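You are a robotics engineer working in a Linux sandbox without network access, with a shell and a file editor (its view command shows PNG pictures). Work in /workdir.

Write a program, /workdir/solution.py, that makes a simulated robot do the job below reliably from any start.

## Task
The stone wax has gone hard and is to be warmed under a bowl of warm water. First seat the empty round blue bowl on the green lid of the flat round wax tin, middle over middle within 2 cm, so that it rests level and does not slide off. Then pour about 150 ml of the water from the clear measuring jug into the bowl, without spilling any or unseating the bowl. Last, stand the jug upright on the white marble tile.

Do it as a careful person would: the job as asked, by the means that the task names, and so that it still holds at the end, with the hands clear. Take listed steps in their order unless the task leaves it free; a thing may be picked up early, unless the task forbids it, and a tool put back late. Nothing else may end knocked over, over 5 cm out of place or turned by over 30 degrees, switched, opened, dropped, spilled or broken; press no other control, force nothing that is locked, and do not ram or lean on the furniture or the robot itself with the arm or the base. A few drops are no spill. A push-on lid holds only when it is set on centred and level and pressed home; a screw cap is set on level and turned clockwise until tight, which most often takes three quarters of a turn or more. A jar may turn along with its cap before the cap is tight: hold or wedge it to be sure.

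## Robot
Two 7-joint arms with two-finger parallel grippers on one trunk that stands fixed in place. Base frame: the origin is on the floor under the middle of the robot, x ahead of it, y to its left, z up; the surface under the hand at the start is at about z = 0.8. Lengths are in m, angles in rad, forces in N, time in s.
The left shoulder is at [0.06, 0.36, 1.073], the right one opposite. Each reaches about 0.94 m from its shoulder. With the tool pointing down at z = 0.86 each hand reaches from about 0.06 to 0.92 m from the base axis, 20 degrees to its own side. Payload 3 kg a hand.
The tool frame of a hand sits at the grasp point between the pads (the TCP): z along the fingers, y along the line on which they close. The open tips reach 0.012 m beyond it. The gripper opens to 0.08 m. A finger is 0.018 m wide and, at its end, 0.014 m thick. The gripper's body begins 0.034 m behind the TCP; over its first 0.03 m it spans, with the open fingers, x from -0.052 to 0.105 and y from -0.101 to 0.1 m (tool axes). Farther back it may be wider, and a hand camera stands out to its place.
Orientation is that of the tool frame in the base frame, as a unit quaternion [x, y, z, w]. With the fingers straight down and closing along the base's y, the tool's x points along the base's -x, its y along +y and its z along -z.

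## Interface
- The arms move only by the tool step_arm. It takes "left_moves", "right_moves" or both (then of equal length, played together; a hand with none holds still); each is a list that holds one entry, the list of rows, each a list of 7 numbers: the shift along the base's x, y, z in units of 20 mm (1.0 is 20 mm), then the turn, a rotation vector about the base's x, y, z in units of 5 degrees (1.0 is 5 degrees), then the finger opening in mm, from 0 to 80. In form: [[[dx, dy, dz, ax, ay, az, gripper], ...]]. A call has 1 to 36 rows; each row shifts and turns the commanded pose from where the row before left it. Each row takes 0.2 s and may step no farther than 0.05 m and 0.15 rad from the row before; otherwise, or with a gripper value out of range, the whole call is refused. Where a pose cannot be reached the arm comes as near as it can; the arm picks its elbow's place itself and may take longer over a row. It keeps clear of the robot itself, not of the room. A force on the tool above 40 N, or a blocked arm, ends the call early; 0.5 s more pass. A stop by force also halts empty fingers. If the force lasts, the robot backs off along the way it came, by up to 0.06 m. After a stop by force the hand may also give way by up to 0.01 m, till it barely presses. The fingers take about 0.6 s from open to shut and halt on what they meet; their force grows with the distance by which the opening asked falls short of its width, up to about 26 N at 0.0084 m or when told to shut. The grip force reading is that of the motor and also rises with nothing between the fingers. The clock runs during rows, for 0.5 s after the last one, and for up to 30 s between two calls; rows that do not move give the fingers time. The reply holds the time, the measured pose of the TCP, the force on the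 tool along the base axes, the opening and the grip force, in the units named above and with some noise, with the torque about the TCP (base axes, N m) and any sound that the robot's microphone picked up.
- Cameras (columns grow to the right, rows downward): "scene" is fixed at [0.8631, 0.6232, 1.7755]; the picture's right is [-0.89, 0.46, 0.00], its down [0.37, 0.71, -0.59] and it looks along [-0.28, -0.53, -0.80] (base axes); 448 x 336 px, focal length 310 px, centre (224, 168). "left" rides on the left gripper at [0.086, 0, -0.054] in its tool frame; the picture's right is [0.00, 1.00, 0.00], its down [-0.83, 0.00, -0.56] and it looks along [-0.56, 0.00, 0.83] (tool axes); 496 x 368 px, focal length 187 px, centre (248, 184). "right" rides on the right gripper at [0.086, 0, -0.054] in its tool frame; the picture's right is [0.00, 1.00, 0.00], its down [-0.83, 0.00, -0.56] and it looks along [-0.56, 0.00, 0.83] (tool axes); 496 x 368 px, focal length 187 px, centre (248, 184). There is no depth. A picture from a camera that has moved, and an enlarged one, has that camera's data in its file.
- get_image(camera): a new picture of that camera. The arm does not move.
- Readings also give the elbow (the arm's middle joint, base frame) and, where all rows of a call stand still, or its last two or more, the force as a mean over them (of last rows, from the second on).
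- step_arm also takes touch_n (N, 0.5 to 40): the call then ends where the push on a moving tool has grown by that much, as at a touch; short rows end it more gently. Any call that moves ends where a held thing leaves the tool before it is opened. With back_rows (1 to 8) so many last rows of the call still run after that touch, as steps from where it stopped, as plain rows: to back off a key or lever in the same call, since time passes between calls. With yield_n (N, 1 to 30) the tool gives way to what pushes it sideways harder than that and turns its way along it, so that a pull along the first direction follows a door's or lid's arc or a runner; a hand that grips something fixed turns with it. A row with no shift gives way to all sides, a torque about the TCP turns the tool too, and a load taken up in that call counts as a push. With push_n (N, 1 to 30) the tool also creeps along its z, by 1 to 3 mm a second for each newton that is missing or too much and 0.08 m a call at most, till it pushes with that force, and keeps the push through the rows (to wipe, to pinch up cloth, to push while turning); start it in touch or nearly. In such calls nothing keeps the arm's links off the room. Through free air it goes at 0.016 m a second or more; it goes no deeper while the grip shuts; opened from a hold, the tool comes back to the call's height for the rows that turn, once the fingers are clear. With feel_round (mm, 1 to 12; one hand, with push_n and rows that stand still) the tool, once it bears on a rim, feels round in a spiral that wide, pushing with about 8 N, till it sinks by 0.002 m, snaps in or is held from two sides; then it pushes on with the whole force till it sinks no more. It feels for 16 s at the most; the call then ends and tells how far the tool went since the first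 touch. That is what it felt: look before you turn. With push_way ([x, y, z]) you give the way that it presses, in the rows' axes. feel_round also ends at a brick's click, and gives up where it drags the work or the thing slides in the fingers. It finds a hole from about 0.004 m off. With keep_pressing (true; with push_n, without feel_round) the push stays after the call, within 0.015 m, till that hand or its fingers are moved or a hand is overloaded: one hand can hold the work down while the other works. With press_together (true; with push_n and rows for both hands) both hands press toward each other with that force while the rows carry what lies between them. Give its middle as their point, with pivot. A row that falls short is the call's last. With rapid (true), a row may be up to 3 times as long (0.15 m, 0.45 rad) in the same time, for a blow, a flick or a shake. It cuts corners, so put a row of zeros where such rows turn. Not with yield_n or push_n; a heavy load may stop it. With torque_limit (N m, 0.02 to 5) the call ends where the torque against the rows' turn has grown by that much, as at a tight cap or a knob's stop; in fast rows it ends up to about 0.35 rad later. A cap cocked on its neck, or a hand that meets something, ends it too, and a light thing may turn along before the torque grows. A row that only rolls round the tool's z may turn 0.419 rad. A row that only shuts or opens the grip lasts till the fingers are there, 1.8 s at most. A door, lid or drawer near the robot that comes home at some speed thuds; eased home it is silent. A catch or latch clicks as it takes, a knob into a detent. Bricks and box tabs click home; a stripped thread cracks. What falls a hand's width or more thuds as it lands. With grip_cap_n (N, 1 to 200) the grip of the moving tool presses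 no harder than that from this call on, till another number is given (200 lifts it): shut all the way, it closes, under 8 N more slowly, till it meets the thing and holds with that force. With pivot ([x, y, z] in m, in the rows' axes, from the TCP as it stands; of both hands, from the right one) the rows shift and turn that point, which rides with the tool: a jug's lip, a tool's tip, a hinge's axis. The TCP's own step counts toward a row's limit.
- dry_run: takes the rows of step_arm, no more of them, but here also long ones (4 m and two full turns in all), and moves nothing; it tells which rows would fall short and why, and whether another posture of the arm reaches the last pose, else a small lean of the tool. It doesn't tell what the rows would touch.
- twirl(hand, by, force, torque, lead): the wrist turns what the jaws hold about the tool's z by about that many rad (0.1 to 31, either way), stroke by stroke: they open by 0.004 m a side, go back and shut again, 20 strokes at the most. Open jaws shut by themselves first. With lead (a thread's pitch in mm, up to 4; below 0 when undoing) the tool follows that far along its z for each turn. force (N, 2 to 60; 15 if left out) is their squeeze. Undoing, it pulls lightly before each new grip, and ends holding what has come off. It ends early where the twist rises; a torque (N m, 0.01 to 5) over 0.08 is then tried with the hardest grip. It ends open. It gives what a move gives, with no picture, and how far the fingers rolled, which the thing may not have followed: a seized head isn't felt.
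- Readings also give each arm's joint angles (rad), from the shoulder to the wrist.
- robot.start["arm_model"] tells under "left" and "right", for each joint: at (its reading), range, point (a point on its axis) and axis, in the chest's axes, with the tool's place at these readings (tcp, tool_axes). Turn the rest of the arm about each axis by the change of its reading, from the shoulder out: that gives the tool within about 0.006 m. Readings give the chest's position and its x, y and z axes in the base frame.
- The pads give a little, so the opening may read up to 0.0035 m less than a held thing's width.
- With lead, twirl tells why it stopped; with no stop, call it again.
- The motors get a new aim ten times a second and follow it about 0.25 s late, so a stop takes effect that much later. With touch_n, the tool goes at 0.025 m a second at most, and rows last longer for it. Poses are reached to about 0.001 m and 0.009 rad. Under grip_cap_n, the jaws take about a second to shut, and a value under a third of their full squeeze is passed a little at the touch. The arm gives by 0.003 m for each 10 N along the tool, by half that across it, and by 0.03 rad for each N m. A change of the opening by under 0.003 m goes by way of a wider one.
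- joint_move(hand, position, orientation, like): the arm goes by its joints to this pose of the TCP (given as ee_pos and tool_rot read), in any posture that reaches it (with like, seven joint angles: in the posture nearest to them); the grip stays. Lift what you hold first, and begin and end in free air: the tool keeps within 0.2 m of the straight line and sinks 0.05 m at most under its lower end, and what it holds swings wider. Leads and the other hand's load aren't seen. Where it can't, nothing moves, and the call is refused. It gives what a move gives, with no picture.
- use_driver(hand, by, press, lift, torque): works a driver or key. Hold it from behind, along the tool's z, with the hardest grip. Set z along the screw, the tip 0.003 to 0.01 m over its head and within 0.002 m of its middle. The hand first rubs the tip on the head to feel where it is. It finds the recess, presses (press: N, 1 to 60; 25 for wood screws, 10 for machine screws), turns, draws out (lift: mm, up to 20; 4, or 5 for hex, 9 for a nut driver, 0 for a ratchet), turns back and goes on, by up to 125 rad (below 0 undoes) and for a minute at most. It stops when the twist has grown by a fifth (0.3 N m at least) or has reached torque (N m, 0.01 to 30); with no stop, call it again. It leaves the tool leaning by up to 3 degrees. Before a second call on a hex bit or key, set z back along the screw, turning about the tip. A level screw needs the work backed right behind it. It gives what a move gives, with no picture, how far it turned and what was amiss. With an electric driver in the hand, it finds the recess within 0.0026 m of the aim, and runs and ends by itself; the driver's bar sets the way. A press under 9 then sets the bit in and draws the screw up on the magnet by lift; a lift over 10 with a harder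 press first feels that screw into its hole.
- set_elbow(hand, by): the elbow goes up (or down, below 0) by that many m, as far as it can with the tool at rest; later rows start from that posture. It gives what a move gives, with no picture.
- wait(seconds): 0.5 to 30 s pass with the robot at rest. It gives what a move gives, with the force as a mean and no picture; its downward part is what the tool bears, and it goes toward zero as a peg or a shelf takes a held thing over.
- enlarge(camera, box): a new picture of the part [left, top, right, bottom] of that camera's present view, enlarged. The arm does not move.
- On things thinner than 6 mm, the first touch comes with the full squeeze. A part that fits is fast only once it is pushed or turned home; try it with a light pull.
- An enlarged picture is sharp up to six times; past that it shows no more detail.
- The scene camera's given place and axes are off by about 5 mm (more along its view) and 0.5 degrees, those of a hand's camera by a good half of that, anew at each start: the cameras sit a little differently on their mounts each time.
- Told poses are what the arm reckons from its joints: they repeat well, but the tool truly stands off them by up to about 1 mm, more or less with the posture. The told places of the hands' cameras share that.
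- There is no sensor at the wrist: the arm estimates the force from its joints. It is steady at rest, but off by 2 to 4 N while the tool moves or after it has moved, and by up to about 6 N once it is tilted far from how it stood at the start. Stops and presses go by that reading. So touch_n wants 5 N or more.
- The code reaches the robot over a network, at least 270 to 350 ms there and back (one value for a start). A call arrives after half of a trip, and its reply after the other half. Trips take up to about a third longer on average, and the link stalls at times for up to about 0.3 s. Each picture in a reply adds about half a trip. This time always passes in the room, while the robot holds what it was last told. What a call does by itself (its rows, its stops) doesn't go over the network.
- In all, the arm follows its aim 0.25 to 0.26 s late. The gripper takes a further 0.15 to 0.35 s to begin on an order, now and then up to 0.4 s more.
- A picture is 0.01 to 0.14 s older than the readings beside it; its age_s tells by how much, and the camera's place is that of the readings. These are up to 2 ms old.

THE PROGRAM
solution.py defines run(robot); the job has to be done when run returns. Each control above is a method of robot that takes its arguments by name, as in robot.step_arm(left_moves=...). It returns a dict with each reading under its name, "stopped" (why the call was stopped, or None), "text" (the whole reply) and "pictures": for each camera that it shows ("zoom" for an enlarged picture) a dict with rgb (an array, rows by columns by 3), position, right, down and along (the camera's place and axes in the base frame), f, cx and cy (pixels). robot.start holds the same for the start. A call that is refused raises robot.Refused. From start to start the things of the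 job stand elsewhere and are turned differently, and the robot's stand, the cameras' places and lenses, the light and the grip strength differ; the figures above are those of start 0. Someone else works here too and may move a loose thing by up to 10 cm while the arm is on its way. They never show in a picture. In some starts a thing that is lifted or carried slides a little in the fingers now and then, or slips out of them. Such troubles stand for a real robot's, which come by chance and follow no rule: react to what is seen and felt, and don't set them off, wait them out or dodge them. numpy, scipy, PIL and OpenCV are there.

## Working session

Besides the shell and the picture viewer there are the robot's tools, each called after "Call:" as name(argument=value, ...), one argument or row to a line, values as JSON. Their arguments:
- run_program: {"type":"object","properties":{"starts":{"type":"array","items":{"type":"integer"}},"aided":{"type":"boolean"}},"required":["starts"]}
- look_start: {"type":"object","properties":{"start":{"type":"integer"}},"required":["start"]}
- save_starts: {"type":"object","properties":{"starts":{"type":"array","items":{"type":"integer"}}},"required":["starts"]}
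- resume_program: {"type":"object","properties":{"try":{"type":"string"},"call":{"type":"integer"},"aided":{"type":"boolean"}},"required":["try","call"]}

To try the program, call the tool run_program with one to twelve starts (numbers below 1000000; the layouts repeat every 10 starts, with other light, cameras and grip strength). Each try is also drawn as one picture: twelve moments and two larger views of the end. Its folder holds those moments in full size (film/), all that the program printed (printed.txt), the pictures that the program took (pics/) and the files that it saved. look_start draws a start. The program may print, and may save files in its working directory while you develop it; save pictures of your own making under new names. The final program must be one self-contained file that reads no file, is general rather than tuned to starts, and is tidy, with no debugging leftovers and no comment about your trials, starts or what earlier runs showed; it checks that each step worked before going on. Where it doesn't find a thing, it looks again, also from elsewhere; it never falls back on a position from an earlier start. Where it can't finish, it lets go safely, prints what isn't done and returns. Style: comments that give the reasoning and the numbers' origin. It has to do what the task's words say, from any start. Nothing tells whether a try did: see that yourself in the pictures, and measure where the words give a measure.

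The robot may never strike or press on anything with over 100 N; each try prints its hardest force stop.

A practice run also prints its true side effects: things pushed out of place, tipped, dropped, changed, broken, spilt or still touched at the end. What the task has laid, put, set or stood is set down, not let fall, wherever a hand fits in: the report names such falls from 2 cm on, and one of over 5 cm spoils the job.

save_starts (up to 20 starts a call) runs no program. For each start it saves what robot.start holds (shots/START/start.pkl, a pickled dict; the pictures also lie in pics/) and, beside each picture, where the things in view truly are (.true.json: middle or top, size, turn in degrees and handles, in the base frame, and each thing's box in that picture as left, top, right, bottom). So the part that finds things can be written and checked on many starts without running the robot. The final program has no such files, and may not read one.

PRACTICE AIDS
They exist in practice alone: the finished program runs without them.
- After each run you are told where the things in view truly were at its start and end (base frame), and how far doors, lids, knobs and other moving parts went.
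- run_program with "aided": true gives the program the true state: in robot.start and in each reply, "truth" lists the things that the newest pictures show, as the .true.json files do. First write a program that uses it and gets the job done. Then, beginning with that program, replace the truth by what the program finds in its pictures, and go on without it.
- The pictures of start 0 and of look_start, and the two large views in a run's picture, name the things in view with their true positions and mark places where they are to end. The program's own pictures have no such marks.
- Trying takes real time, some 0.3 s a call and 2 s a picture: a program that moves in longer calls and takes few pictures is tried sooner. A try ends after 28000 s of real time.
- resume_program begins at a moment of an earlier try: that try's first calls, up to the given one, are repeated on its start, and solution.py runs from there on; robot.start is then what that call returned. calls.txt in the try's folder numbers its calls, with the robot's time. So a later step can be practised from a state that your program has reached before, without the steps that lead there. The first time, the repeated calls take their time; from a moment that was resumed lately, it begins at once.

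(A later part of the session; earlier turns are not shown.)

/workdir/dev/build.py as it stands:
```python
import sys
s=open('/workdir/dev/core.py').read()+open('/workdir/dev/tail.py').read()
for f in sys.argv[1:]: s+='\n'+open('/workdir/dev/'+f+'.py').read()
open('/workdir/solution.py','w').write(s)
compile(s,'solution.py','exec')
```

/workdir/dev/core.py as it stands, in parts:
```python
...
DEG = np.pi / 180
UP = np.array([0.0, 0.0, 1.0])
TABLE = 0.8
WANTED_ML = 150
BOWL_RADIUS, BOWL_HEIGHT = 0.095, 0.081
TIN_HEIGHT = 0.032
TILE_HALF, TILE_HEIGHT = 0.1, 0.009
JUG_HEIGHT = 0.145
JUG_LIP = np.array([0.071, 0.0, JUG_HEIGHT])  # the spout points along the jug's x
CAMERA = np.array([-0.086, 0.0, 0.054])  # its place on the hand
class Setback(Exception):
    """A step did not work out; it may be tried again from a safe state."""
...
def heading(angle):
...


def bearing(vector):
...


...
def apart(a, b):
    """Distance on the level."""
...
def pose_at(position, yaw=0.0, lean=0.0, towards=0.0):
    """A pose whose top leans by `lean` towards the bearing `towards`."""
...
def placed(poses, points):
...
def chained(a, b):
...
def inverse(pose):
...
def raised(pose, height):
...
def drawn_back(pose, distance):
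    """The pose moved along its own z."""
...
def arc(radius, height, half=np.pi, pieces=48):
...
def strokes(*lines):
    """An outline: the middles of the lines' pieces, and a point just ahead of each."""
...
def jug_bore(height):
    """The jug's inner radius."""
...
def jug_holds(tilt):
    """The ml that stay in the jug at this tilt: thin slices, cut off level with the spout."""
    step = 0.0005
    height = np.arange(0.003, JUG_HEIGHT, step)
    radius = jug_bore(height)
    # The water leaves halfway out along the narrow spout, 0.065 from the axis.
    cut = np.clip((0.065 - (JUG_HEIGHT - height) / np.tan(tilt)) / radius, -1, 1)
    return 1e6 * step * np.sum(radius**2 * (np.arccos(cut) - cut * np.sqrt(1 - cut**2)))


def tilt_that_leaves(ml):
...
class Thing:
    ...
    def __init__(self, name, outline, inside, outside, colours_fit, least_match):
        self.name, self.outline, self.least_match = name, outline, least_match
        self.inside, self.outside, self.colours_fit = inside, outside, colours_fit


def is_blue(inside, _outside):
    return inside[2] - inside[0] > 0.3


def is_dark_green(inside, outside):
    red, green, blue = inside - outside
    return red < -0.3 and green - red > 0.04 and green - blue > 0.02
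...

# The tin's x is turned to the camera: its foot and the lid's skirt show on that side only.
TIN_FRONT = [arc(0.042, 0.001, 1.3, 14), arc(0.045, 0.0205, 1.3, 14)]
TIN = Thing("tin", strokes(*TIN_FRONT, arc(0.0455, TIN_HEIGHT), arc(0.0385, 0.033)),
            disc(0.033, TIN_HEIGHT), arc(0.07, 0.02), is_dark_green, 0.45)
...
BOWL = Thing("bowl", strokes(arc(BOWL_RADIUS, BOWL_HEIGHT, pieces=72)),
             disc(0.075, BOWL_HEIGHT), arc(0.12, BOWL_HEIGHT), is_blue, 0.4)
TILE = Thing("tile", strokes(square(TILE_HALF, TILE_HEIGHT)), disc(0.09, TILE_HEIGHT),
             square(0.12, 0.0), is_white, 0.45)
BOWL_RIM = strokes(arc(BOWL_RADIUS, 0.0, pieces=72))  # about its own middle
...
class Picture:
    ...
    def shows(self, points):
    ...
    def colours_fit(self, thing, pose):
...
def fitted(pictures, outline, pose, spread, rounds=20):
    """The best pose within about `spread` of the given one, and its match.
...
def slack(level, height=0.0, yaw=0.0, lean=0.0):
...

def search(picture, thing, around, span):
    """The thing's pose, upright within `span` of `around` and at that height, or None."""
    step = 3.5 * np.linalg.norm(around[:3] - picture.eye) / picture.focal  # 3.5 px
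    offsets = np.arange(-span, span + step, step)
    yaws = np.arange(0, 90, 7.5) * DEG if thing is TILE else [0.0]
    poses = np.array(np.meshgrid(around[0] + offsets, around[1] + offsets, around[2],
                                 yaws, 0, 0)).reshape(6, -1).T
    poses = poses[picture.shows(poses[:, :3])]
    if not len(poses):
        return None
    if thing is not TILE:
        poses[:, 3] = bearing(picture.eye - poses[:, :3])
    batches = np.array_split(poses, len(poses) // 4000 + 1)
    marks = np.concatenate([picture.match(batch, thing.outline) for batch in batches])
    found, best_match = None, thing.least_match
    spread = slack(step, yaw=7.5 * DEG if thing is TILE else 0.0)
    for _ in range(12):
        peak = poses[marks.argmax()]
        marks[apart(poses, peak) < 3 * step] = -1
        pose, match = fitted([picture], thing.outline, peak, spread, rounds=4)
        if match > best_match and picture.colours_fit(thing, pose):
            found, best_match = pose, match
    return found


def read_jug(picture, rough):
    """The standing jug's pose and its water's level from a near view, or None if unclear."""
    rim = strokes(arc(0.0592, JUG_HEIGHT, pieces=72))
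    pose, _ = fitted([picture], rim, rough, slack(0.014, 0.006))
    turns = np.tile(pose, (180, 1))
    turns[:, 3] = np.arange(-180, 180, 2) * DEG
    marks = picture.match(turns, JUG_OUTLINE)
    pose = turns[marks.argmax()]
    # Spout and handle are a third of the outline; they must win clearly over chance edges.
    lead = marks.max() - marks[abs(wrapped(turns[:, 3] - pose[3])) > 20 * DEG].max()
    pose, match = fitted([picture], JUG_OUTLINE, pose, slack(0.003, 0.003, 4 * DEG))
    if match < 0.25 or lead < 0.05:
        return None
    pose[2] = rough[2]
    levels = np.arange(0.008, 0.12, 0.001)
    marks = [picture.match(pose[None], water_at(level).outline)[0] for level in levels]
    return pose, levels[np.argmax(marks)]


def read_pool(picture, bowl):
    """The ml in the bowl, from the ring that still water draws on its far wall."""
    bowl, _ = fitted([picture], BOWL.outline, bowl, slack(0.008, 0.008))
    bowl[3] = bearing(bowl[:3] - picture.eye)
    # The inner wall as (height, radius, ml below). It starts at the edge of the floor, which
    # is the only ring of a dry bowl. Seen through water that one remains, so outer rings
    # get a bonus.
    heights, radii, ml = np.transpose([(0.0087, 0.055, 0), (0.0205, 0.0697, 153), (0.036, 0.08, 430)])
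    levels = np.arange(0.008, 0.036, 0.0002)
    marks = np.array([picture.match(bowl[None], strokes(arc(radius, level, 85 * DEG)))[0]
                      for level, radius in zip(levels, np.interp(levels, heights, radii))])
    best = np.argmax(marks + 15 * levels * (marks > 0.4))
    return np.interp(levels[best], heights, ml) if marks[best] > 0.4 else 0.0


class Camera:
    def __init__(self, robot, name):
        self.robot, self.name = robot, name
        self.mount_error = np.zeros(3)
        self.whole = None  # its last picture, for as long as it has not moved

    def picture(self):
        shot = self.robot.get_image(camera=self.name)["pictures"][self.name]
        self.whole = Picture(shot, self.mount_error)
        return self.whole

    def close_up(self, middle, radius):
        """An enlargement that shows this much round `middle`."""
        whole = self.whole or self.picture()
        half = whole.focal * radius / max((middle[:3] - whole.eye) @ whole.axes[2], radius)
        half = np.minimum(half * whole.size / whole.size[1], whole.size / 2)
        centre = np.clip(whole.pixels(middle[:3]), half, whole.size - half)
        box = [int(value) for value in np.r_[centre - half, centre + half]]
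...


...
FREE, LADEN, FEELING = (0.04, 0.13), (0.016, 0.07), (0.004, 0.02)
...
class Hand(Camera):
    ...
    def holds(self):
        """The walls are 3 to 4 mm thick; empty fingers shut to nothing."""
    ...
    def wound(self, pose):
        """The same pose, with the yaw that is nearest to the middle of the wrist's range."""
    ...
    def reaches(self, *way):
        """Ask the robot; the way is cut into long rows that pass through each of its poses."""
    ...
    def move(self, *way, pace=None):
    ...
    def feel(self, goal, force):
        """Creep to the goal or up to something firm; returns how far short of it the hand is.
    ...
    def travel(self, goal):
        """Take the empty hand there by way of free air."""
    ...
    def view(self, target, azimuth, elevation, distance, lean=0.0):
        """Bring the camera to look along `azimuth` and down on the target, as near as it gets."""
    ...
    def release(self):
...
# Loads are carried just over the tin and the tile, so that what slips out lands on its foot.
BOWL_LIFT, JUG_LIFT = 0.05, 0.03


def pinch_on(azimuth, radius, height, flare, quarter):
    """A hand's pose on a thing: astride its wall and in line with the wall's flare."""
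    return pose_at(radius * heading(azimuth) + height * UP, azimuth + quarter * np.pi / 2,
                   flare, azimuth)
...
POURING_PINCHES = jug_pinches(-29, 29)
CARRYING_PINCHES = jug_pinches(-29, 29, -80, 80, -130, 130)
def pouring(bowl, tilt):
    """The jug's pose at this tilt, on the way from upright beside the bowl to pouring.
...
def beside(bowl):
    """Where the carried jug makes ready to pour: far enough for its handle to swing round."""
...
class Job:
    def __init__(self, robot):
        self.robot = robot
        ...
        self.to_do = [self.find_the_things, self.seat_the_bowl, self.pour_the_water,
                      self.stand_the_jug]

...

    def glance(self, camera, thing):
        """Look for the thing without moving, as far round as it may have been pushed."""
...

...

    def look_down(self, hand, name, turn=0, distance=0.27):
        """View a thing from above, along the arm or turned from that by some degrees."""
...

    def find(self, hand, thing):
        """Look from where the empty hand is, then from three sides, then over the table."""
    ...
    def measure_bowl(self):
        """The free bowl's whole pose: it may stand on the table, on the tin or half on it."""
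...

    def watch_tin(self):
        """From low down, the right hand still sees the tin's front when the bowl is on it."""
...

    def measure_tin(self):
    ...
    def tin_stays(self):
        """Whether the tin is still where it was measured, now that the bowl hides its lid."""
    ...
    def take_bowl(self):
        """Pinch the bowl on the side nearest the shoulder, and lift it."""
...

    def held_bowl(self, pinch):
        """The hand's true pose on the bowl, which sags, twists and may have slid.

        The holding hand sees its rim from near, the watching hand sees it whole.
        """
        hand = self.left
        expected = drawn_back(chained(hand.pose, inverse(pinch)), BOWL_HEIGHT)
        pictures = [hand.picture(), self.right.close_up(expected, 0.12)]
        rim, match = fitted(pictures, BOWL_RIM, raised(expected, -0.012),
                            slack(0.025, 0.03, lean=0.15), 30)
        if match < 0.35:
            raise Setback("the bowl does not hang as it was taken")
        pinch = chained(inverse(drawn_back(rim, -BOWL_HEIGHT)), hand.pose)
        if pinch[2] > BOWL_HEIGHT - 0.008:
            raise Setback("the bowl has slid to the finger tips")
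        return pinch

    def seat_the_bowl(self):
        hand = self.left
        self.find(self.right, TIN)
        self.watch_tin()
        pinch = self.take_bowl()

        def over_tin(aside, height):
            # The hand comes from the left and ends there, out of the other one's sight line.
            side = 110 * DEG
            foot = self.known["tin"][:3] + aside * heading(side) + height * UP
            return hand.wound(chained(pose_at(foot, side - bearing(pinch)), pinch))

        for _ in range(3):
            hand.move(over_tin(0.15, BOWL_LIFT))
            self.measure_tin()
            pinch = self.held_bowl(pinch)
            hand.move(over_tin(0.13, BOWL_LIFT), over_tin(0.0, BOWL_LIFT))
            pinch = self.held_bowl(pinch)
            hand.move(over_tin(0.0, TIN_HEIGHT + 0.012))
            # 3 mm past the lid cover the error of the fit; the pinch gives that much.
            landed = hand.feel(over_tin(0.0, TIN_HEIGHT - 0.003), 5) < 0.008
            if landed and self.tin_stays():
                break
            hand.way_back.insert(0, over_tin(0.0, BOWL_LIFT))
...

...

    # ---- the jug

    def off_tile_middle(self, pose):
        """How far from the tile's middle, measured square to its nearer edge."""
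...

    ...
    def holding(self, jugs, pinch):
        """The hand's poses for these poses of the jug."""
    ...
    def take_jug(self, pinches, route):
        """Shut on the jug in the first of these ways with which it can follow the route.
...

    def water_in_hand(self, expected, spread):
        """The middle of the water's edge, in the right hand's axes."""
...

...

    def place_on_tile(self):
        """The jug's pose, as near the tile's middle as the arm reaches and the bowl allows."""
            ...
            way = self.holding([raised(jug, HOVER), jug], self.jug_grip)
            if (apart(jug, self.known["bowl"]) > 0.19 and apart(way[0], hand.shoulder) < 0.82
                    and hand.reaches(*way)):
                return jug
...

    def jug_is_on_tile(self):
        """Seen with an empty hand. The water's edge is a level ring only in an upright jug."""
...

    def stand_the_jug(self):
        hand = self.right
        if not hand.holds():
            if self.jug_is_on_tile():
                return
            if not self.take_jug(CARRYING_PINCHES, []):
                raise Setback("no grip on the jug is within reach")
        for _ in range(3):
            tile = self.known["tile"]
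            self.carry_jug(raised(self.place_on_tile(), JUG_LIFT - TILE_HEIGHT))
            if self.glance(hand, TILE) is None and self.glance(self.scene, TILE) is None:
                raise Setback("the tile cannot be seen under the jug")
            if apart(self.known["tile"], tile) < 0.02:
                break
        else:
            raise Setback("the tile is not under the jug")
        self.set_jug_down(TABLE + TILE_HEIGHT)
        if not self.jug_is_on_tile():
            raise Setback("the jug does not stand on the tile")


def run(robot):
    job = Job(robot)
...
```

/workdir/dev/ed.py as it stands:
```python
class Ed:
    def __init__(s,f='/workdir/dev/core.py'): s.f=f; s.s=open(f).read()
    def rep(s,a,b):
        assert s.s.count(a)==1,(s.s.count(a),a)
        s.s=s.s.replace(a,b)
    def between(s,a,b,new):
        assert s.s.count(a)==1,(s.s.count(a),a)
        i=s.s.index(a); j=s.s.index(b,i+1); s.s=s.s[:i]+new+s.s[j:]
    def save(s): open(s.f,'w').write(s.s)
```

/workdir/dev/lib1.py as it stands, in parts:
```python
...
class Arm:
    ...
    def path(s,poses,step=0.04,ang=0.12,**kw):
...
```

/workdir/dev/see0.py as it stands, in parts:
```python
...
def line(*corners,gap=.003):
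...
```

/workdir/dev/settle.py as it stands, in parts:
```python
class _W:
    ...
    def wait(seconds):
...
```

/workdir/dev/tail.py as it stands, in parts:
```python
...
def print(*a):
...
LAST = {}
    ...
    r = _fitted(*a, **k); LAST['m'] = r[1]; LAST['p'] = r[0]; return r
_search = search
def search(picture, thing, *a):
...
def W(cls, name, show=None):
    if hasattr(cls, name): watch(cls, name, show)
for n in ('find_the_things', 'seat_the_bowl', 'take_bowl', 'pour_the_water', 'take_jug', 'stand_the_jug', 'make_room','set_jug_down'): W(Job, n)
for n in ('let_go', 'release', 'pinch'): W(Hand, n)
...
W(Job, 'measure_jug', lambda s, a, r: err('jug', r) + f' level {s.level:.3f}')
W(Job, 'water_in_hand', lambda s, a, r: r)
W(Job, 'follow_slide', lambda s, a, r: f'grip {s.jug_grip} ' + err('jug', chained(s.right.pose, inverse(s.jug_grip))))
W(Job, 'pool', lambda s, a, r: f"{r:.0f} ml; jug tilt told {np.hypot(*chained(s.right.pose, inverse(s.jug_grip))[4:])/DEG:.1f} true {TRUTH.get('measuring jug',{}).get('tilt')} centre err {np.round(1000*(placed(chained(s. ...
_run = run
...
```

View /tmp/a.png

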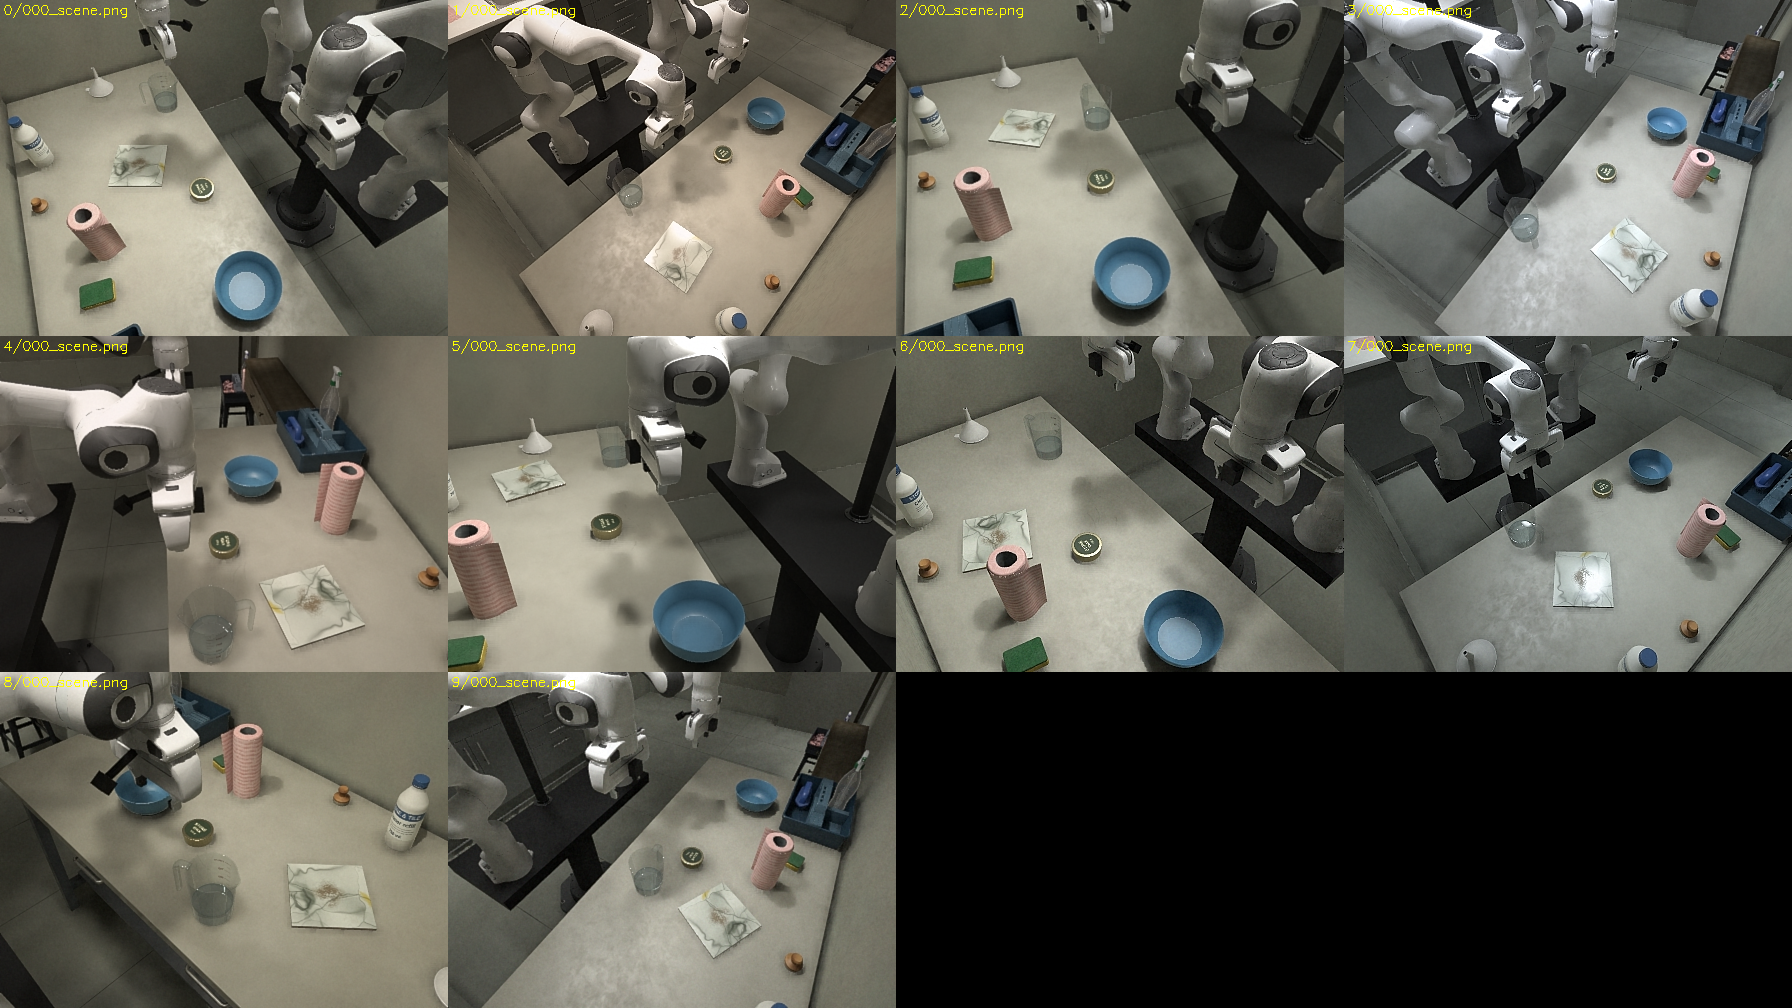

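```bash
cd /workdir; for d in runs/01[789]_* runs/02*; do awk -v d=$d '/measure_jug/ && !a {for(i=1;i<=NF;i++) if($i=="level") L=$(i+1); a=1} /water_in_hand/ && !b {b=1; W=$0} /> pinch right/ {p=1} p && /rows 2 / && !z {z=$0} END {sub(/.*water_in_hand/,"",W); sub(/.*rows 2/,"",z); sub(/F.*/,"",z); print d, L, W, z}' $d/out.txt; done | cut -c6-
```

```text
017_start60   
017_start61   
017_start62   
017_start63   
017_start64   
017_start65 0.044  [ 0.      0.0511 -0.0747] (m 0.81)  [ 0.4674 -0.5266  0.9155] 
017_start66   
017_start67   
017_start68   
017_start69   
018_start70 0.042  [-0.0008  0.0528 -0.0737] (m 0.77)  [ 0.6394 -0.4875  0.9152] 
018_start71 0.041  [-0.0015  0.0525 -0.0736] (m 0.83)  [ 0.5185 -0.3885  0.9157] 
018_start72 0.044  [ 0.0002  0.0517 -0.0733] (m 0.71)  [ 0.596  -0.3658  0.916 ] 
018_start73 0.041  [-0.0009  0.0516 -0.0739] (m 0.79)  [ 0.5834 -0.4939  0.9159] 
018_start74 0.042  [-0.0007  0.0531 -0.0743] (m 0.64)  [ 0.6853 -0.3188  0.9155] 
018_start76 0.042  [-0.0033  0.0512 -0.0741] (m 0.85)  [ 0.5875 -0.5266  0.916 ] 
018_start77 0.044  [-0.0004  0.0512 -0.0724] (m 0.66)  [ 0.6836 -0.3603  0.9158] 
018_start78 0.042  [-0.0021  0.0512 -0.0736] (m 0.65)  [ 0.575  -0.2131  0.9157] 
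018_start79 0.040  [ 0.0008  0.0516 -0.0731] (m 0.61)  [ 0.6325 -0.1318  0.9146] 
019_start43 0.044  [-0.0009  0.0521 -0.0742] (m 0.78)  [ 0.582  -0.4932  0.9159] 
019_start70 0.043  [ 0.0004  0.0524 -0.074 ] (m 0.77)  [ 0.6404 -0.4878  0.916 ] 
020_start70 0.044  [-0.0001  0.0521 -0.0742] (m 0.75)  [ 0.6403 -0.4878  0.9155] 
020_start81 0.039  [-0.0026  0.052  -0.0728] (m 0.72)  [ 0.5209 -0.3885  0.9149] 
021_start49 0.043  [ 0.0007  0.0523 -0.0729] (m 0.75)  [ 0.6331 -0.1324  0.9149] 
021_start81 0.040  [-0.0026  0.0518 -0.073 ] (m 0.76)  [ 0.5199 -0.3885  0.916 ] 
022_start90 0.042  [ 0.0004  0.051  -0.0741] (m 0.72)  [ 0.6417 -0.4872  0.9148] 
022_start92 0.042  [-0.0003  0.0511 -0.0729] (m 0.73)  [ 0.5942 -0.3667  0.9156] 
022_start93 0.041  [-0.0028  0.0516 -0.0738] (m 0.70)  [ 0.5819 -0.4948  0.9164] 
022_start94 0.040  [ 0.0002  0.0522 -0.0731] (m 0.79)  [ 0.6869 -0.3193  0.9156] 
022_start95 0.042  [-0.0009  0.0511 -0.0733] (m 0.71)  [ 0.4678 -0.5255  0.9157] 
022_start96 0.043  [-0.0008  0.0511 -0.0744] (m 0.73)  [ 0.5896 -0.5271  0.9164] 
022_start97 0.043  [-0.0009  0.0503 -0.0737] (m 0.70)  [ 0.683  -0.361   0.9154] 
022_start98 0.035  [ 0.0007  0.0502 -0.0736] (m 0.82)  [ 0.5777 -0.2134  0.9165] 
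022_start99 0.038  [-0.0018  0.0504 -0.0729] (m 0.77)  [ 0.6329 -0.1325  0.915 ] 
```

```bash
cd /workdir; cp dev/core.py dev/core_022.py; cat > /tmp/e.py <<'E'
import sys; sys.path.insert(0,'/workdir/dev')
from ed import Ed
e=Ed()
e.between('def search(picture','def read_jug','''def search(picture, thing, around, span):
    """Each (pose, match) within `span` of `around` at which the thing may be standing."""
    step = 3.5 * np.linalg.norm(around[:3] - picture.eye) / picture.focal  # 3.5 px
    offsets = np.arange(-span, span + step, step)
    floors = [TABLE, TABLE + TIN_HEIGHT] if thing is BOWL else [TABLE]
    turn = min(1.5 * step / TILE_HALF, 7.5 * DEG)  # its corners move about as far as a step
    yaws = np.arange(0, np.pi / 2, turn) if thing is TILE else [0.0]
    poses = np.array(np.meshgrid(around[0] + offsets, around[1] + offsets, floors,
                                 yaws, 0, 0)).reshape(6, -1).T
    poses = thing.facing(poses[picture.shows(poses[:, :3])], picture)
    if not len(poses):
        return []
    batches = np.array_split(poses, len(poses) // 4000 + 1)
    marks = np.concatenate([picture.match(batch, thing.outline) for batch in batches])
    spread = slack(step, yaw=turn if thing is TILE else 0.0)
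    found = []
    for _ in range(12):
        peak = poses[marks.argmax()]
        marks[apart(poses, peak) < 3 * step] = -1
        pose, match = fitted([picture], thing.outline, peak, spread, rounds=4)
        if picture.colours_fit(thing, pose):
            found.append((pose, match))
    return found


''')
e.rep('''        self.inside, self.outside, self.colours_fit = inside, outside, colours_fit
''','''        self.inside, self.outside, self.colours_fit = inside, outside, colours_fit

    def facing(self, poses, picture):
        """A round thing has no yaw of its own: its x is turned to the camera."""
        poses = poses.copy()
        if self is not TILE:
            poses[..., 3] = bearing(picture.eye - poses[..., :3])
        return poses
''')
e.rep('''# The tin's x is turned to the camera: its foot and the lid's skirt show on that side only.''',
      '''# The tin's foot and its lid's skirt show only on the side towards the camera.''')
e.between('def read_pool','class Camera','''def read_pool(picture, bowl):
    """The ml in the bowl, from the ring that still water draws on its far wall, or None."""
    bowl, _ = fitted([picture], BOWL.outline, bowl, slack(0.008, 0.008))
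    bowl[3] = bearing(bowl[:3] - picture.eye)
    # The inner wall as (height, radius, ml below), from the edge of the floor upwards.
    heights, radii, ml = np.transpose([(0.0087, 0.055, 0), (0.0205, 0.0697, 153),
                                       (0.036, 0.08, 430)])
    levels = np.arange(0.008, 0.036, 0.0002)
    marks = np.array([picture.match(bowl[None], strokes(arc(radius, level, 85 * DEG)))[0]
                      for level, radius in zip(levels, np.interp(levels, heights, radii))])
    # A ring scores 0.35 even in deep shadow, the bare wall 0.1. The floor's edge still shows
    # through the water, so outer rings get a bonus.
    rings = marks > 0.2
    best = np.argmax(marks + 15 * levels * rings)
    return np.interp(levels[best], heights, ml) if rings.any() else None


''')
e.between('    def glance(self','    def look_down','''    def note(self, thing, candidates):
        """Take the best candidate for the thing's pose, if it is good enough; else None."""
        pose, match = max(candidates, key=lambda candidate: candidate[1], default=(None, 0.0))
        if match < thing.least_match:
            return None
        self.known[thing.name] = pose
        return pose

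    def glance(self, camera, thing):
        """Look for the thing without moving, well past the 10 cm that it may have been pushed."""
        picture, last = camera.picture(), self.known[thing.name]
        # Where it was last seen its outline is proof enough, whatever shadows do to its colours.
        stayed = fitted([picture], thing.outline, thing.facing(last, picture), slack(0.012), 6)
        return self.note(thing, [stayed, *search(picture, thing, last, 0.14)])

    def survey(self, hand, *things):
        """Look over the table from one place after another until all these things are seen."""
        side = np.sign(hand.shoulder[1])
        for x, y, z in VIEWPOINTS:
            hand.travel(pose_at([x, side * y, z]))
            picture, ahead = hand.picture(), np.array([x + 0.15, side * y, TABLE])
            things = [thing for thing in things
                      if self.note(thing, search(picture, thing, ahead, 0.5)) is None]
            if not things:
                return
        raise Setback("cannot find the " + " and the ".join(thing.name for thing in things))

''')
e.rep('''BOWL_LIFT, JUG_LIFT = 0.05, 0.03
''','''BOWL_LIFT, JUG_LIFT = 0.05, 0.03
# Places of the left hand that overlook its half of the table; the right one's mirror them.
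VIEWPOINTS = [(0.56, 0.28, 1.22), (0.48, 0.4, 1.15), (0.66, 0.2, 1.15), (0.5, 0.15, 1.3)]
# Middle to middle, the bowl's rim and the tip of the jug's handle meet at 0.095 + 0.096.
HANDLE_ROOM = 0.19
''')
e.between('    def held_bowl','    # ---- the jug','''    def held_bowl(self, pinch):
        """The hand's true pose on the bowl, which sags, twists and may have slid.

        The holding hand sees its rim from near, the watching hand sees it whole.
        """
        hand = self.left
        expected = drawn_back(chained(hand.pose, inverse(pinch)), BOWL_HEIGHT)
        pictures = [hand.picture(), self.right.close_up(expected, 0.12)]
        # It can only slide down, and by no more than the 39 mm up to the finger tips.
        rim, match = fitted(pictures, BOWL_RIM, raised(expected, -0.012),
                            slack(0.025, 0.03, lean=0.15), 30)
        if match < 0.35:
            raise Setback("the bowl does not hang as it was taken")
        return chained(inverse(drawn_back(rim, -BOWL_HEIGHT)), hand.pose)

    def seat_the_bowl(self):
        hand = self.left
        if apart(self.find(hand, BOWL), self.known["tin"]) > 0.15:  # nearer, it hides the tin
            self.find(self.right, TIN)
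        if apart(self.known["jug"], self.known["tin"]) < HANDLE_ROOM:
            self.make_room()
        self.watch_tin()
        pinch = self.take_bowl()

        def over_tin(aside, height):
            # The hand comes from the left and ends there, out of the other one's sight line.
            side = 110 * DEG
            foot = self.known["tin"][:3] + aside * heading(side) + height * UP
            return hand.wound(chained(pose_at(foot, side - bearing(pinch)), pinch))

        for _ in range(3):
            hand.move(over_tin(0.15, BOWL_LIFT))  # the two radii and 1 cm: the lid shows whole
            self.measure_tin()
            pinch = self.held_bowl(pinch)
            if pinch[2] > BOWL_HEIGHT - 0.008:
                raise Setback("the bowl has slid to the finger tips")
            hand.move(over_tin(0.13, BOWL_LIFT), over_tin(0.0, BOWL_LIFT))
            pinch = self.held_bowl(pinch)
            hand.move(over_tin(0.0, TIN_HEIGHT + 0.012))
            # 3 mm past the lid cover the error of the fit; the pinch gives that much.
            landed = hand.feel(over_tin(0.0, TIN_HEIGHT - 0.003), 5) < 0.008
            if landed and self.tin_stays():
                break
            hand.move(over_tin(0.0, BOWL_LIFT))
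        else:
            raise Setback("the tin is not under the bowl")
        self.known["bowl"] = raised(pose_at(self.known["tin"]), TIN_HEIGHT)
        hand.release()
        if not self.tin_stays():
            raise Setback("the tin has not stayed under the bowl")
        self.check_bowl()

    def check_bowl(self):
        """It must be level, up on the lid and centred: 14 mm leave 6 of the 2 cm for errors.

        If a second look from above agrees that it is not, it is to be seated anew.
        """
        for second_look in (False, True):
            if second_look:
                self.look_down(self.left, "bowl")
            bowl = self.measure_bowl()
            if (not bowl[4:].any() and bowl[2] > TABLE + TIN_HEIGHT / 2
                    and apart(bowl, self.known["tin"]) < 0.014):
                return
        if self.seat_the_bowl not in self.to_do:
            self.to_do.insert(0, self.seat_the_bowl)
        raise Setback("the bowl does not sit level on the middle of the lid")

''')
e.between('    def water_in_hand','    def place_on_tile','''    def held_jug(self):
        return chained(self.right.pose, inverse(self.jug_grip))

    def level_in_hand(self):
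        """The water's height over where the pinch puts the jug's foot; good to 1 mm from here."""
        jug = self.held_jug()
        middle = raised(pose_at(jug), self.level)
        ring = strokes(arc(jug_bore(self.level), 0.0, pieces=72))
        for _ in range(3):
            close_up = self.right.close_up(middle, 0.075)
            pose, match = fitted([close_up], ring, middle, slack(0.012, 0.018), 30)
            if match > 0.5:
                return pose[2] - jug[2]
            self.robot.wait(seconds=2)  # water that still sloshes has no round edge
        raise Setback("the jug is not in the hand as it should be")

    def carry_jug(self, goal):
        """Lift the jug and take it there, first away from the bowl if the handle might hit it."""
        hand, jug, bowl = self.right, self.held_jug(), self.known["bowl"]
        hand.move(raised(hand.pose, max(TABLE + JUG_LIFT - jug[2], 0)))
        outwards = max(HANDLE_ROOM + 0.04 - apart(jug, bowl), 0) * heading(bearing(jug - bowl))
        clear = hand.pose + np.r_[outwards, 0, 0, 0]
        hand.way_back = [clear, hand.pose, *hand.way_back]
        hand.move(clear, *self.holding([goal], self.jug_grip))

    def set_jug_down(self, floor):
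        """Lower the jug until it is borne; if it has slid, it lands that much earlier."""
        hand, jug = self.right, self.held_jug()
        if hand.feel(raised(hand.pose, floor - jug[2] - 0.015), 5) < 0.003:
            raise Setback("nothing bears the jug")
        self.known["jug"] = pose_at([*jug[:2], floor], jug[3])
        hand.release()

    def make_room(self):
        """Stand the jug well away from the tin, turned as it will be for pouring."""
        jug, tin = self.known["jug"], self.known["tin"]
        # It never goes towards the robot, where the table ends. Its foot, of radius 0.051,
        # must miss the tile.
        shifts = [(x, y) for x in (0.0, 0.04, 0.08) for y in np.arange(0.0, -0.25, -0.04)]
        places = [pose_at([jug[0] + x, jug[1] + y, TABLE + JUG_LIFT], beside(tin)[3])
                  for x, y in sorted(shifts, key=np.linalg.norm)]
        places = [place for place in places if apart(place, tin) > HANDLE_ROOM + 0.07
                  and self.off_tile_middle(place) > TILE_HALF + 0.065]
        if not (places and self.take_jug(CARRYING_PINCHES, places[:1])):
            raise Setback("the jug cannot be moved to a free place")
        self.carry_jug(places[0])
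        self.set_jug_down(TABLE)

    # ---- pouring

    def watch_bowl(self):
        """From here the pool's far edge shows, and the left hand is well clear of the jug."""
        self.left.opening = 80
        self.left.view(raised(self.known["bowl"], 0.02), -70 * DEG, 46 * DEG, 0.48, 10 * DEG)

    def fetch_jug(self):
        """Take the jug so that it can be tipped, and bring it beside the bowl."""
        bowl = self.known["bowl"]
        route = [beside(bowl), *[pouring(bowl, tilt * DEG) for tilt in (0, 15, 30, 45, 60, 72)]]
        if not self.take_jug(POURING_PINCHES, route):
            self.make_room()
            if not self.take_jug(POURING_PINCHES, route):
                raise Setback("no grip for pouring is within reach")
        self.level = self.level_in_hand()
        self.carry_jug(beside(bowl))
        slide = self.level - self.level_in_hand()
        if slide > 0.012:  # half of the pads' 24 mm or so would be off the wall with as much again
            raise Setback("the jug has slid too far to pour safely")
        self.jug_grip = drawn_back(self.jug_grip, slide)

    def tipping(self, start, end):
        """The hand's way from one tilt of the jug to another."""
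        tilts = np.linspace(start, end, int(abs(end - start) / (5 * DEG)) + 2)
        return self.holding([pouring(self.known["bowl"], tilt) for tilt in tilts], self.jug_grip)

    def pool(self):
        bowl = self.known["bowl"]
        return read_pool(self.left.close_up(raised(bowl, 0.055), 0.1), bowl)

    def pour_portions(self):
        """Tip the jug as far as leaves the right amount in it, then look and top up.

        A degree of tilt is worth some 20 ml, and the tilt is known to about that. So the
        first portion stays 35 ml short, and a rest under 12 ml is not worth another one.
        """
        hand = self.right
        area = 1e6 * np.pi * jug_bore(self.level / 2)**2  # ml for each m of level
        in_jug = area * (self.level - JUG_FLOOR)
        self.at_first = self.at_first or in_jug
        self.poured = self.at_first - in_jug
        pause = tilt_that_leaves(in_jug) - 10 * DEG  # nothing runs here, even with a slosh
        upright = self.tipping(pause, 0.0) + self.holding([beside(self.known["bowl"])], self.jug_grip)
        way_back = hand.way_back
        hand.way_back = upright + way_back
        hand.move(*upright[::-1])
        while WANTED_ML - self.poured > 12:
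            portion = min(WANTED_ML - self.poured, WANTED_ML - 35)
            in_jug -= portion
            if in_jug < 0:
                raise Setback("the jug holds too little water")
            tilt = tilt_that_leaves(in_jug)
            hand.move(*self.tipping(pause, tilt), pace=FEELING)
            self.robot.wait(seconds=2)  # till the stream has died away
            hand.move(*self.tipping(tilt, pause))
            self.robot.wait(seconds=0.5)  # till the pool lies still
            seen = self.pool()
            if seen is None or abs(seen - self.poured - portion) > 70:  # twice the margin above
                raise Setback("the bowl does not show the water that was poured")
            self.level -= (seen - self.poured) / area
            self.poured = seen
        hand.move(*upright)
        hand.way_back = way_back

    def pour_the_water(self):
        self.watch_bowl()
        self.fetch_jug()
        self.check_bowl()
        self.watch_bowl()
        self.pour_portions()
        self.check_bowl()

    # ---- the tile

''')
e.rep('''            if (apart(jug, self.known["bowl"]) > 0.19 and apart(way[0], hand.shoulder) < 0.82
                    and hand.reaches(*way)):''','''            if (apart(jug, self.known["bowl"]) > HANDLE_ROOM
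                    and apart(way[0], hand.shoulder) < 0.82 and hand.reaches(*way)):''')
e.between('    def stand_the_jug','def run(','''    def stand_the_jug(self):
        hand = self.right
        if not hand.holds():
            if self.jug_is_on_tile():
                return
            if not self.take_jug(CARRYING_PINCHES, []):
                raise Setback("no grip on the jug is within reach")
        for _ in range(3):
            tile = self.known["tile"]
            self.carry_jug(raised(self.place_on_tile(), JUG_LIFT - TILE_HEIGHT))
            if all(self.glance(camera, TILE) is None for camera in (hand, self.left, self.scene)):
                raise Setback("the tile cannot be seen under the jug")
            if apart(self.known["tile"], tile) < 0.02:
                break
        else:
            raise Setback("the tile is not under the jug")
        self.set_jug_down(TABLE + TILE_HEIGHT)
        if not self.jug_is_on_tile():
            raise Setback("the jug does not stand on the tile")


''')
e.rep('''                      self.stand_the_jug]''','''                      self.stand_the_jug, self.check_bowl]''')
e.rep('''JUG_HEIGHT = 0.145
''','''JUG_HEIGHT, JUG_FLOOR = 0.145, 0.003
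''')
e.rep('np.arange(0.003, JUG_HEIGHT, step)','np.arange(JUG_FLOOR, JUG_HEIGHT, step)')
e.save()
t=Ed('/workdir/dev/tail.py')
t.between('_search = search','def watch','''_note = Job.note
def note(self, thing, c):
    r = _note(self, thing, c); LAST['m'] = max([x[1] for x in c], default=-1); return r
Job.note = note
''')
t.rep("W(Job, 'water_in_hand', lambda s, a, r: r)","W(Job, 'level_in_hand', lambda s, a, r: f'{r:.4f}')")
t.rep('''f"{r:.0f} ml; jug''','''f"{-1 if r is None else r:.0f} ml; jug''')
t.rep("'make_room','set_jug_down')","'make_room','set_jug_down','check_bowl')")
t.save()
E
python /tmp/e.py; cd dev; python -c "
from core import *
for t in (55,60,62,64,66,68,70,72,75,80,85): print(t, round(jug_holds(t*DEG)))"
```

```text
55 424
60 310
62 267
64 227
66 190
68 155
70 123
72 93
75 55
80 10
85 0
```

```bash
cd /workdir; cat > /tmp/t.py <<'E'
import sys; sys.path.insert(0,'/workdir/dev')
from core import *
np.set_printoptions(precision=3,suppress=True)
bowl=pose_at([.7,0,.832])
surf=np.vstack([arc(jug_bore(h)+.002,h) for h in np.linspace(0,.145,30)])
rim=placed(bowl,arc(.095,.081,pieces=200))
for pinch in POURING_PINCHES:
  for t0 in (70,50,25):
    a,b=(chained(pouring(bowl,t*DEG),pinch) for t in (t0,0))
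    o=[]
    for f in np.linspace(0,1,11):
        jug=chained(a+(b-a)*f,inverse(pinch)); P=placed(jug,surf)
        o.append((np.linalg.norm(P[:,None]-rim[None],axis=-1).min(), apart(placed(jug,JUG_LIP)[0],bowl), np.hypot(*jug[4:])/DEG))
    o=np.array(o); print(t0,'min clear',o[:,0].min().round(3),'lip r',o[:4,1],'tilt',o[:4,2])
E
python /tmp/t.py
```

```text
70 min clear 0.003 lip r [0.032 0.028 0.028 0.03 ] tilt [70.    63.042 56.073 49.094]
50 min clear 0.007 lip r [0.037 0.036 0.037 0.041] tilt [50.    45.041 40.072 35.093]
25 min clear 0.021 lip r [0.069 0.071 0.073 0.076] tilt [25.    22.514 20.025 17.532]
70 min clear 0.003 lip r [0.032 0.028 0.028 0.03 ] tilt [70.    63.042 56.073 49.094]
50 min clear 0.007 lip r [0.037 0.036 0.037 0.041] tilt [50.    45.041 40.072 35.093]
25 min clear 0.021 lip r [0.069 0.071 0.073 0.076] tilt [25.    22.514 20.025 17.532]
70 min clear 0.001 lip r [0.032 0.03  0.031 0.033] tilt [70.    63.052 56.092 49.121]
50 min clear 0.005 lip r [0.037 0.037 0.039 0.043] tilt [50.    45.052 40.093 35.122]
25 min clear 0.02 lip r [0.069 0.071 0.073 0.076] tilt [25.    22.516 20.028 17.537]
70 min clear 0.001 lip r [0.032 0.03  0.031 0.033] tilt [70.    63.052 56.092 49.121]
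50 min clear 0.005 lip r [0.037 0.037 0.039 0.043] tilt [50.    45.052 40.093 35.122]
25 min clear 0.02 lip r [0.069 0.071 0.073 0.076] tilt [25.    22.516 20.028 17.537]
```

```bash
cd /workdir; cat > /tmp/e.py <<'E'
import sys; sys.path.insert(0,'/workdir/dev')
from ed import Ed
e=Ed()
e.between('    def tipping','    def pool','''    def tip_jug(self, tilt, pace=LADEN):
        """Go from the present tilt to this one, on the way that keeps the jug off the rim."""
        start = np.hypot(*self.held_jug()[4:])
        tilts = np.linspace(start, tilt, int(abs(tilt - start) / (5 * DEG)) + 2)
        jugs = [pouring(self.known["bowl"], between) for between in tilts]
        self.right.move(*self.holding(jugs, self.jug_grip), pace=pace)

''')
e.between('    def pour_portions','    # ---- the tile','''    def pour_portions(self):
        """Tip the jug as far as leaves the right amount in it, then look and top up.

        A degree of tilt is worth some 20 ml, and the jug sags in the pinch by about that. So
        the first portion stays 35 ml short; a rest under 12 ml is not worth another one.
        """
        area = 1e6 * np.pi * jug_bore(self.level / 2)**2  # ml for each m of level
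        in_jug = area * (self.level - JUG_FLOOR)
        self.at_first = self.at_first or in_jug
        self.poured = self.at_first - in_jug
        pause = tilt_that_leaves(in_jug) - 10 * DEG  # nothing runs here, even with a slosh
        while WANTED_ML - self.poured > 12:
            portion = min(WANTED_ML - self.poured, WANTED_ML - 35)
            in_jug -= portion
            if in_jug < 0:
                raise Setback("the jug holds too little water")
            self.tip_jug(pause)
            self.tip_jug(tilt_that_leaves(in_jug), FEELING)
            self.robot.wait(seconds=2)  # till the stream has died away
            self.tip_jug(pause)
            self.robot.wait(seconds=0.5)  # till the pool lies still
            seen = self.pool()
            if seen is None or abs(seen - self.poured - portion) > 70:  # twice that margin
                raise Setback("the bowl does not show the water that was poured")
            self.level -= (seen - self.poured) / area
            self.poured = seen

    def pour_the_water(self):
        self.watch_bowl()
        self.fetch_jug()
        self.check_the_bowl()
        self.watch_bowl()
        try:
            self.pour_portions()
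        finally:  # no shorter way back is clear of the rim
            self.tip_jug(0.0)
            self.right.move(*self.holding([beside(self.known["bowl"])], self.jug_grip))
        self.check_the_bowl()

''')
e.s=e.s.replace('check_bowl','check_the_bowl')
e.rep("# half of the pads' 24 mm or so would be off the wall with as much again","# as much again would leave the pads at the very rim")
e.save()
t=Ed('/workdir/dev/tail.py'); t.s=t.s.replace('check_bowl','check_the_bowl'); t.save()
E
python /tmp/e.py
cat > dev/nopour.py <<'E'
def pour_portions(self):
    self.tip_jug(45 * DEG); self.poured = 150
Job.pour_portions = pour_portions
E
cat > dev/offc.py <<'E'
# release the bowl off the tin's middle once
_mt = Job.measure_tin; _ts = Job.tin_stays; _rel = Hand.release
ST = {'on': True}
def measure_tin(self):
    r = _mt(self)
    if ST['on']:
        ST['true'] = r.copy(); ST['job'] = self
        k = int(abs(self.robot.start['right_ee_pos'][0]) * 1e4) % 6
        d, a = [(.03, 20), (.06, 110), (.075, 200), (.065, 290), (.10, 150), (.055, 40)][k]
        print('OFFSET', d, a)
        self.known['tin'] = r + np.r_[d * heading(a * DEG), 0, 0, 0]
    return r
def tin_stays(self): return True if ST['on'] else _ts(self)
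def release(self):
    _rel(self)
    if ST['on'] and 'job' in ST:
        ST['on'] = False; ST['job'].known['tin'] = ST['true']; ST['job'].known['bowl'] = np.r_[ST['true'][:2], .8, 0, 0, 0]
        raise Setback('induced')
_feel = Hand.feel
def feel(self, goal, force):
    r = _feel(self, goal, force)
    return 0.004 if ST['on'] and force == 5 else r
Job.measure_tin = measure_tin; Job.tin_stays = tin_stays; Hand.release = release; Hand.feel = feel
_init = Job.__init__
def init(self, robot):
    _init(self, robot); del self.to_do[2:4]
Job.__init__ = init
E
python dev/build.py offc
```

```text
(no output)
```

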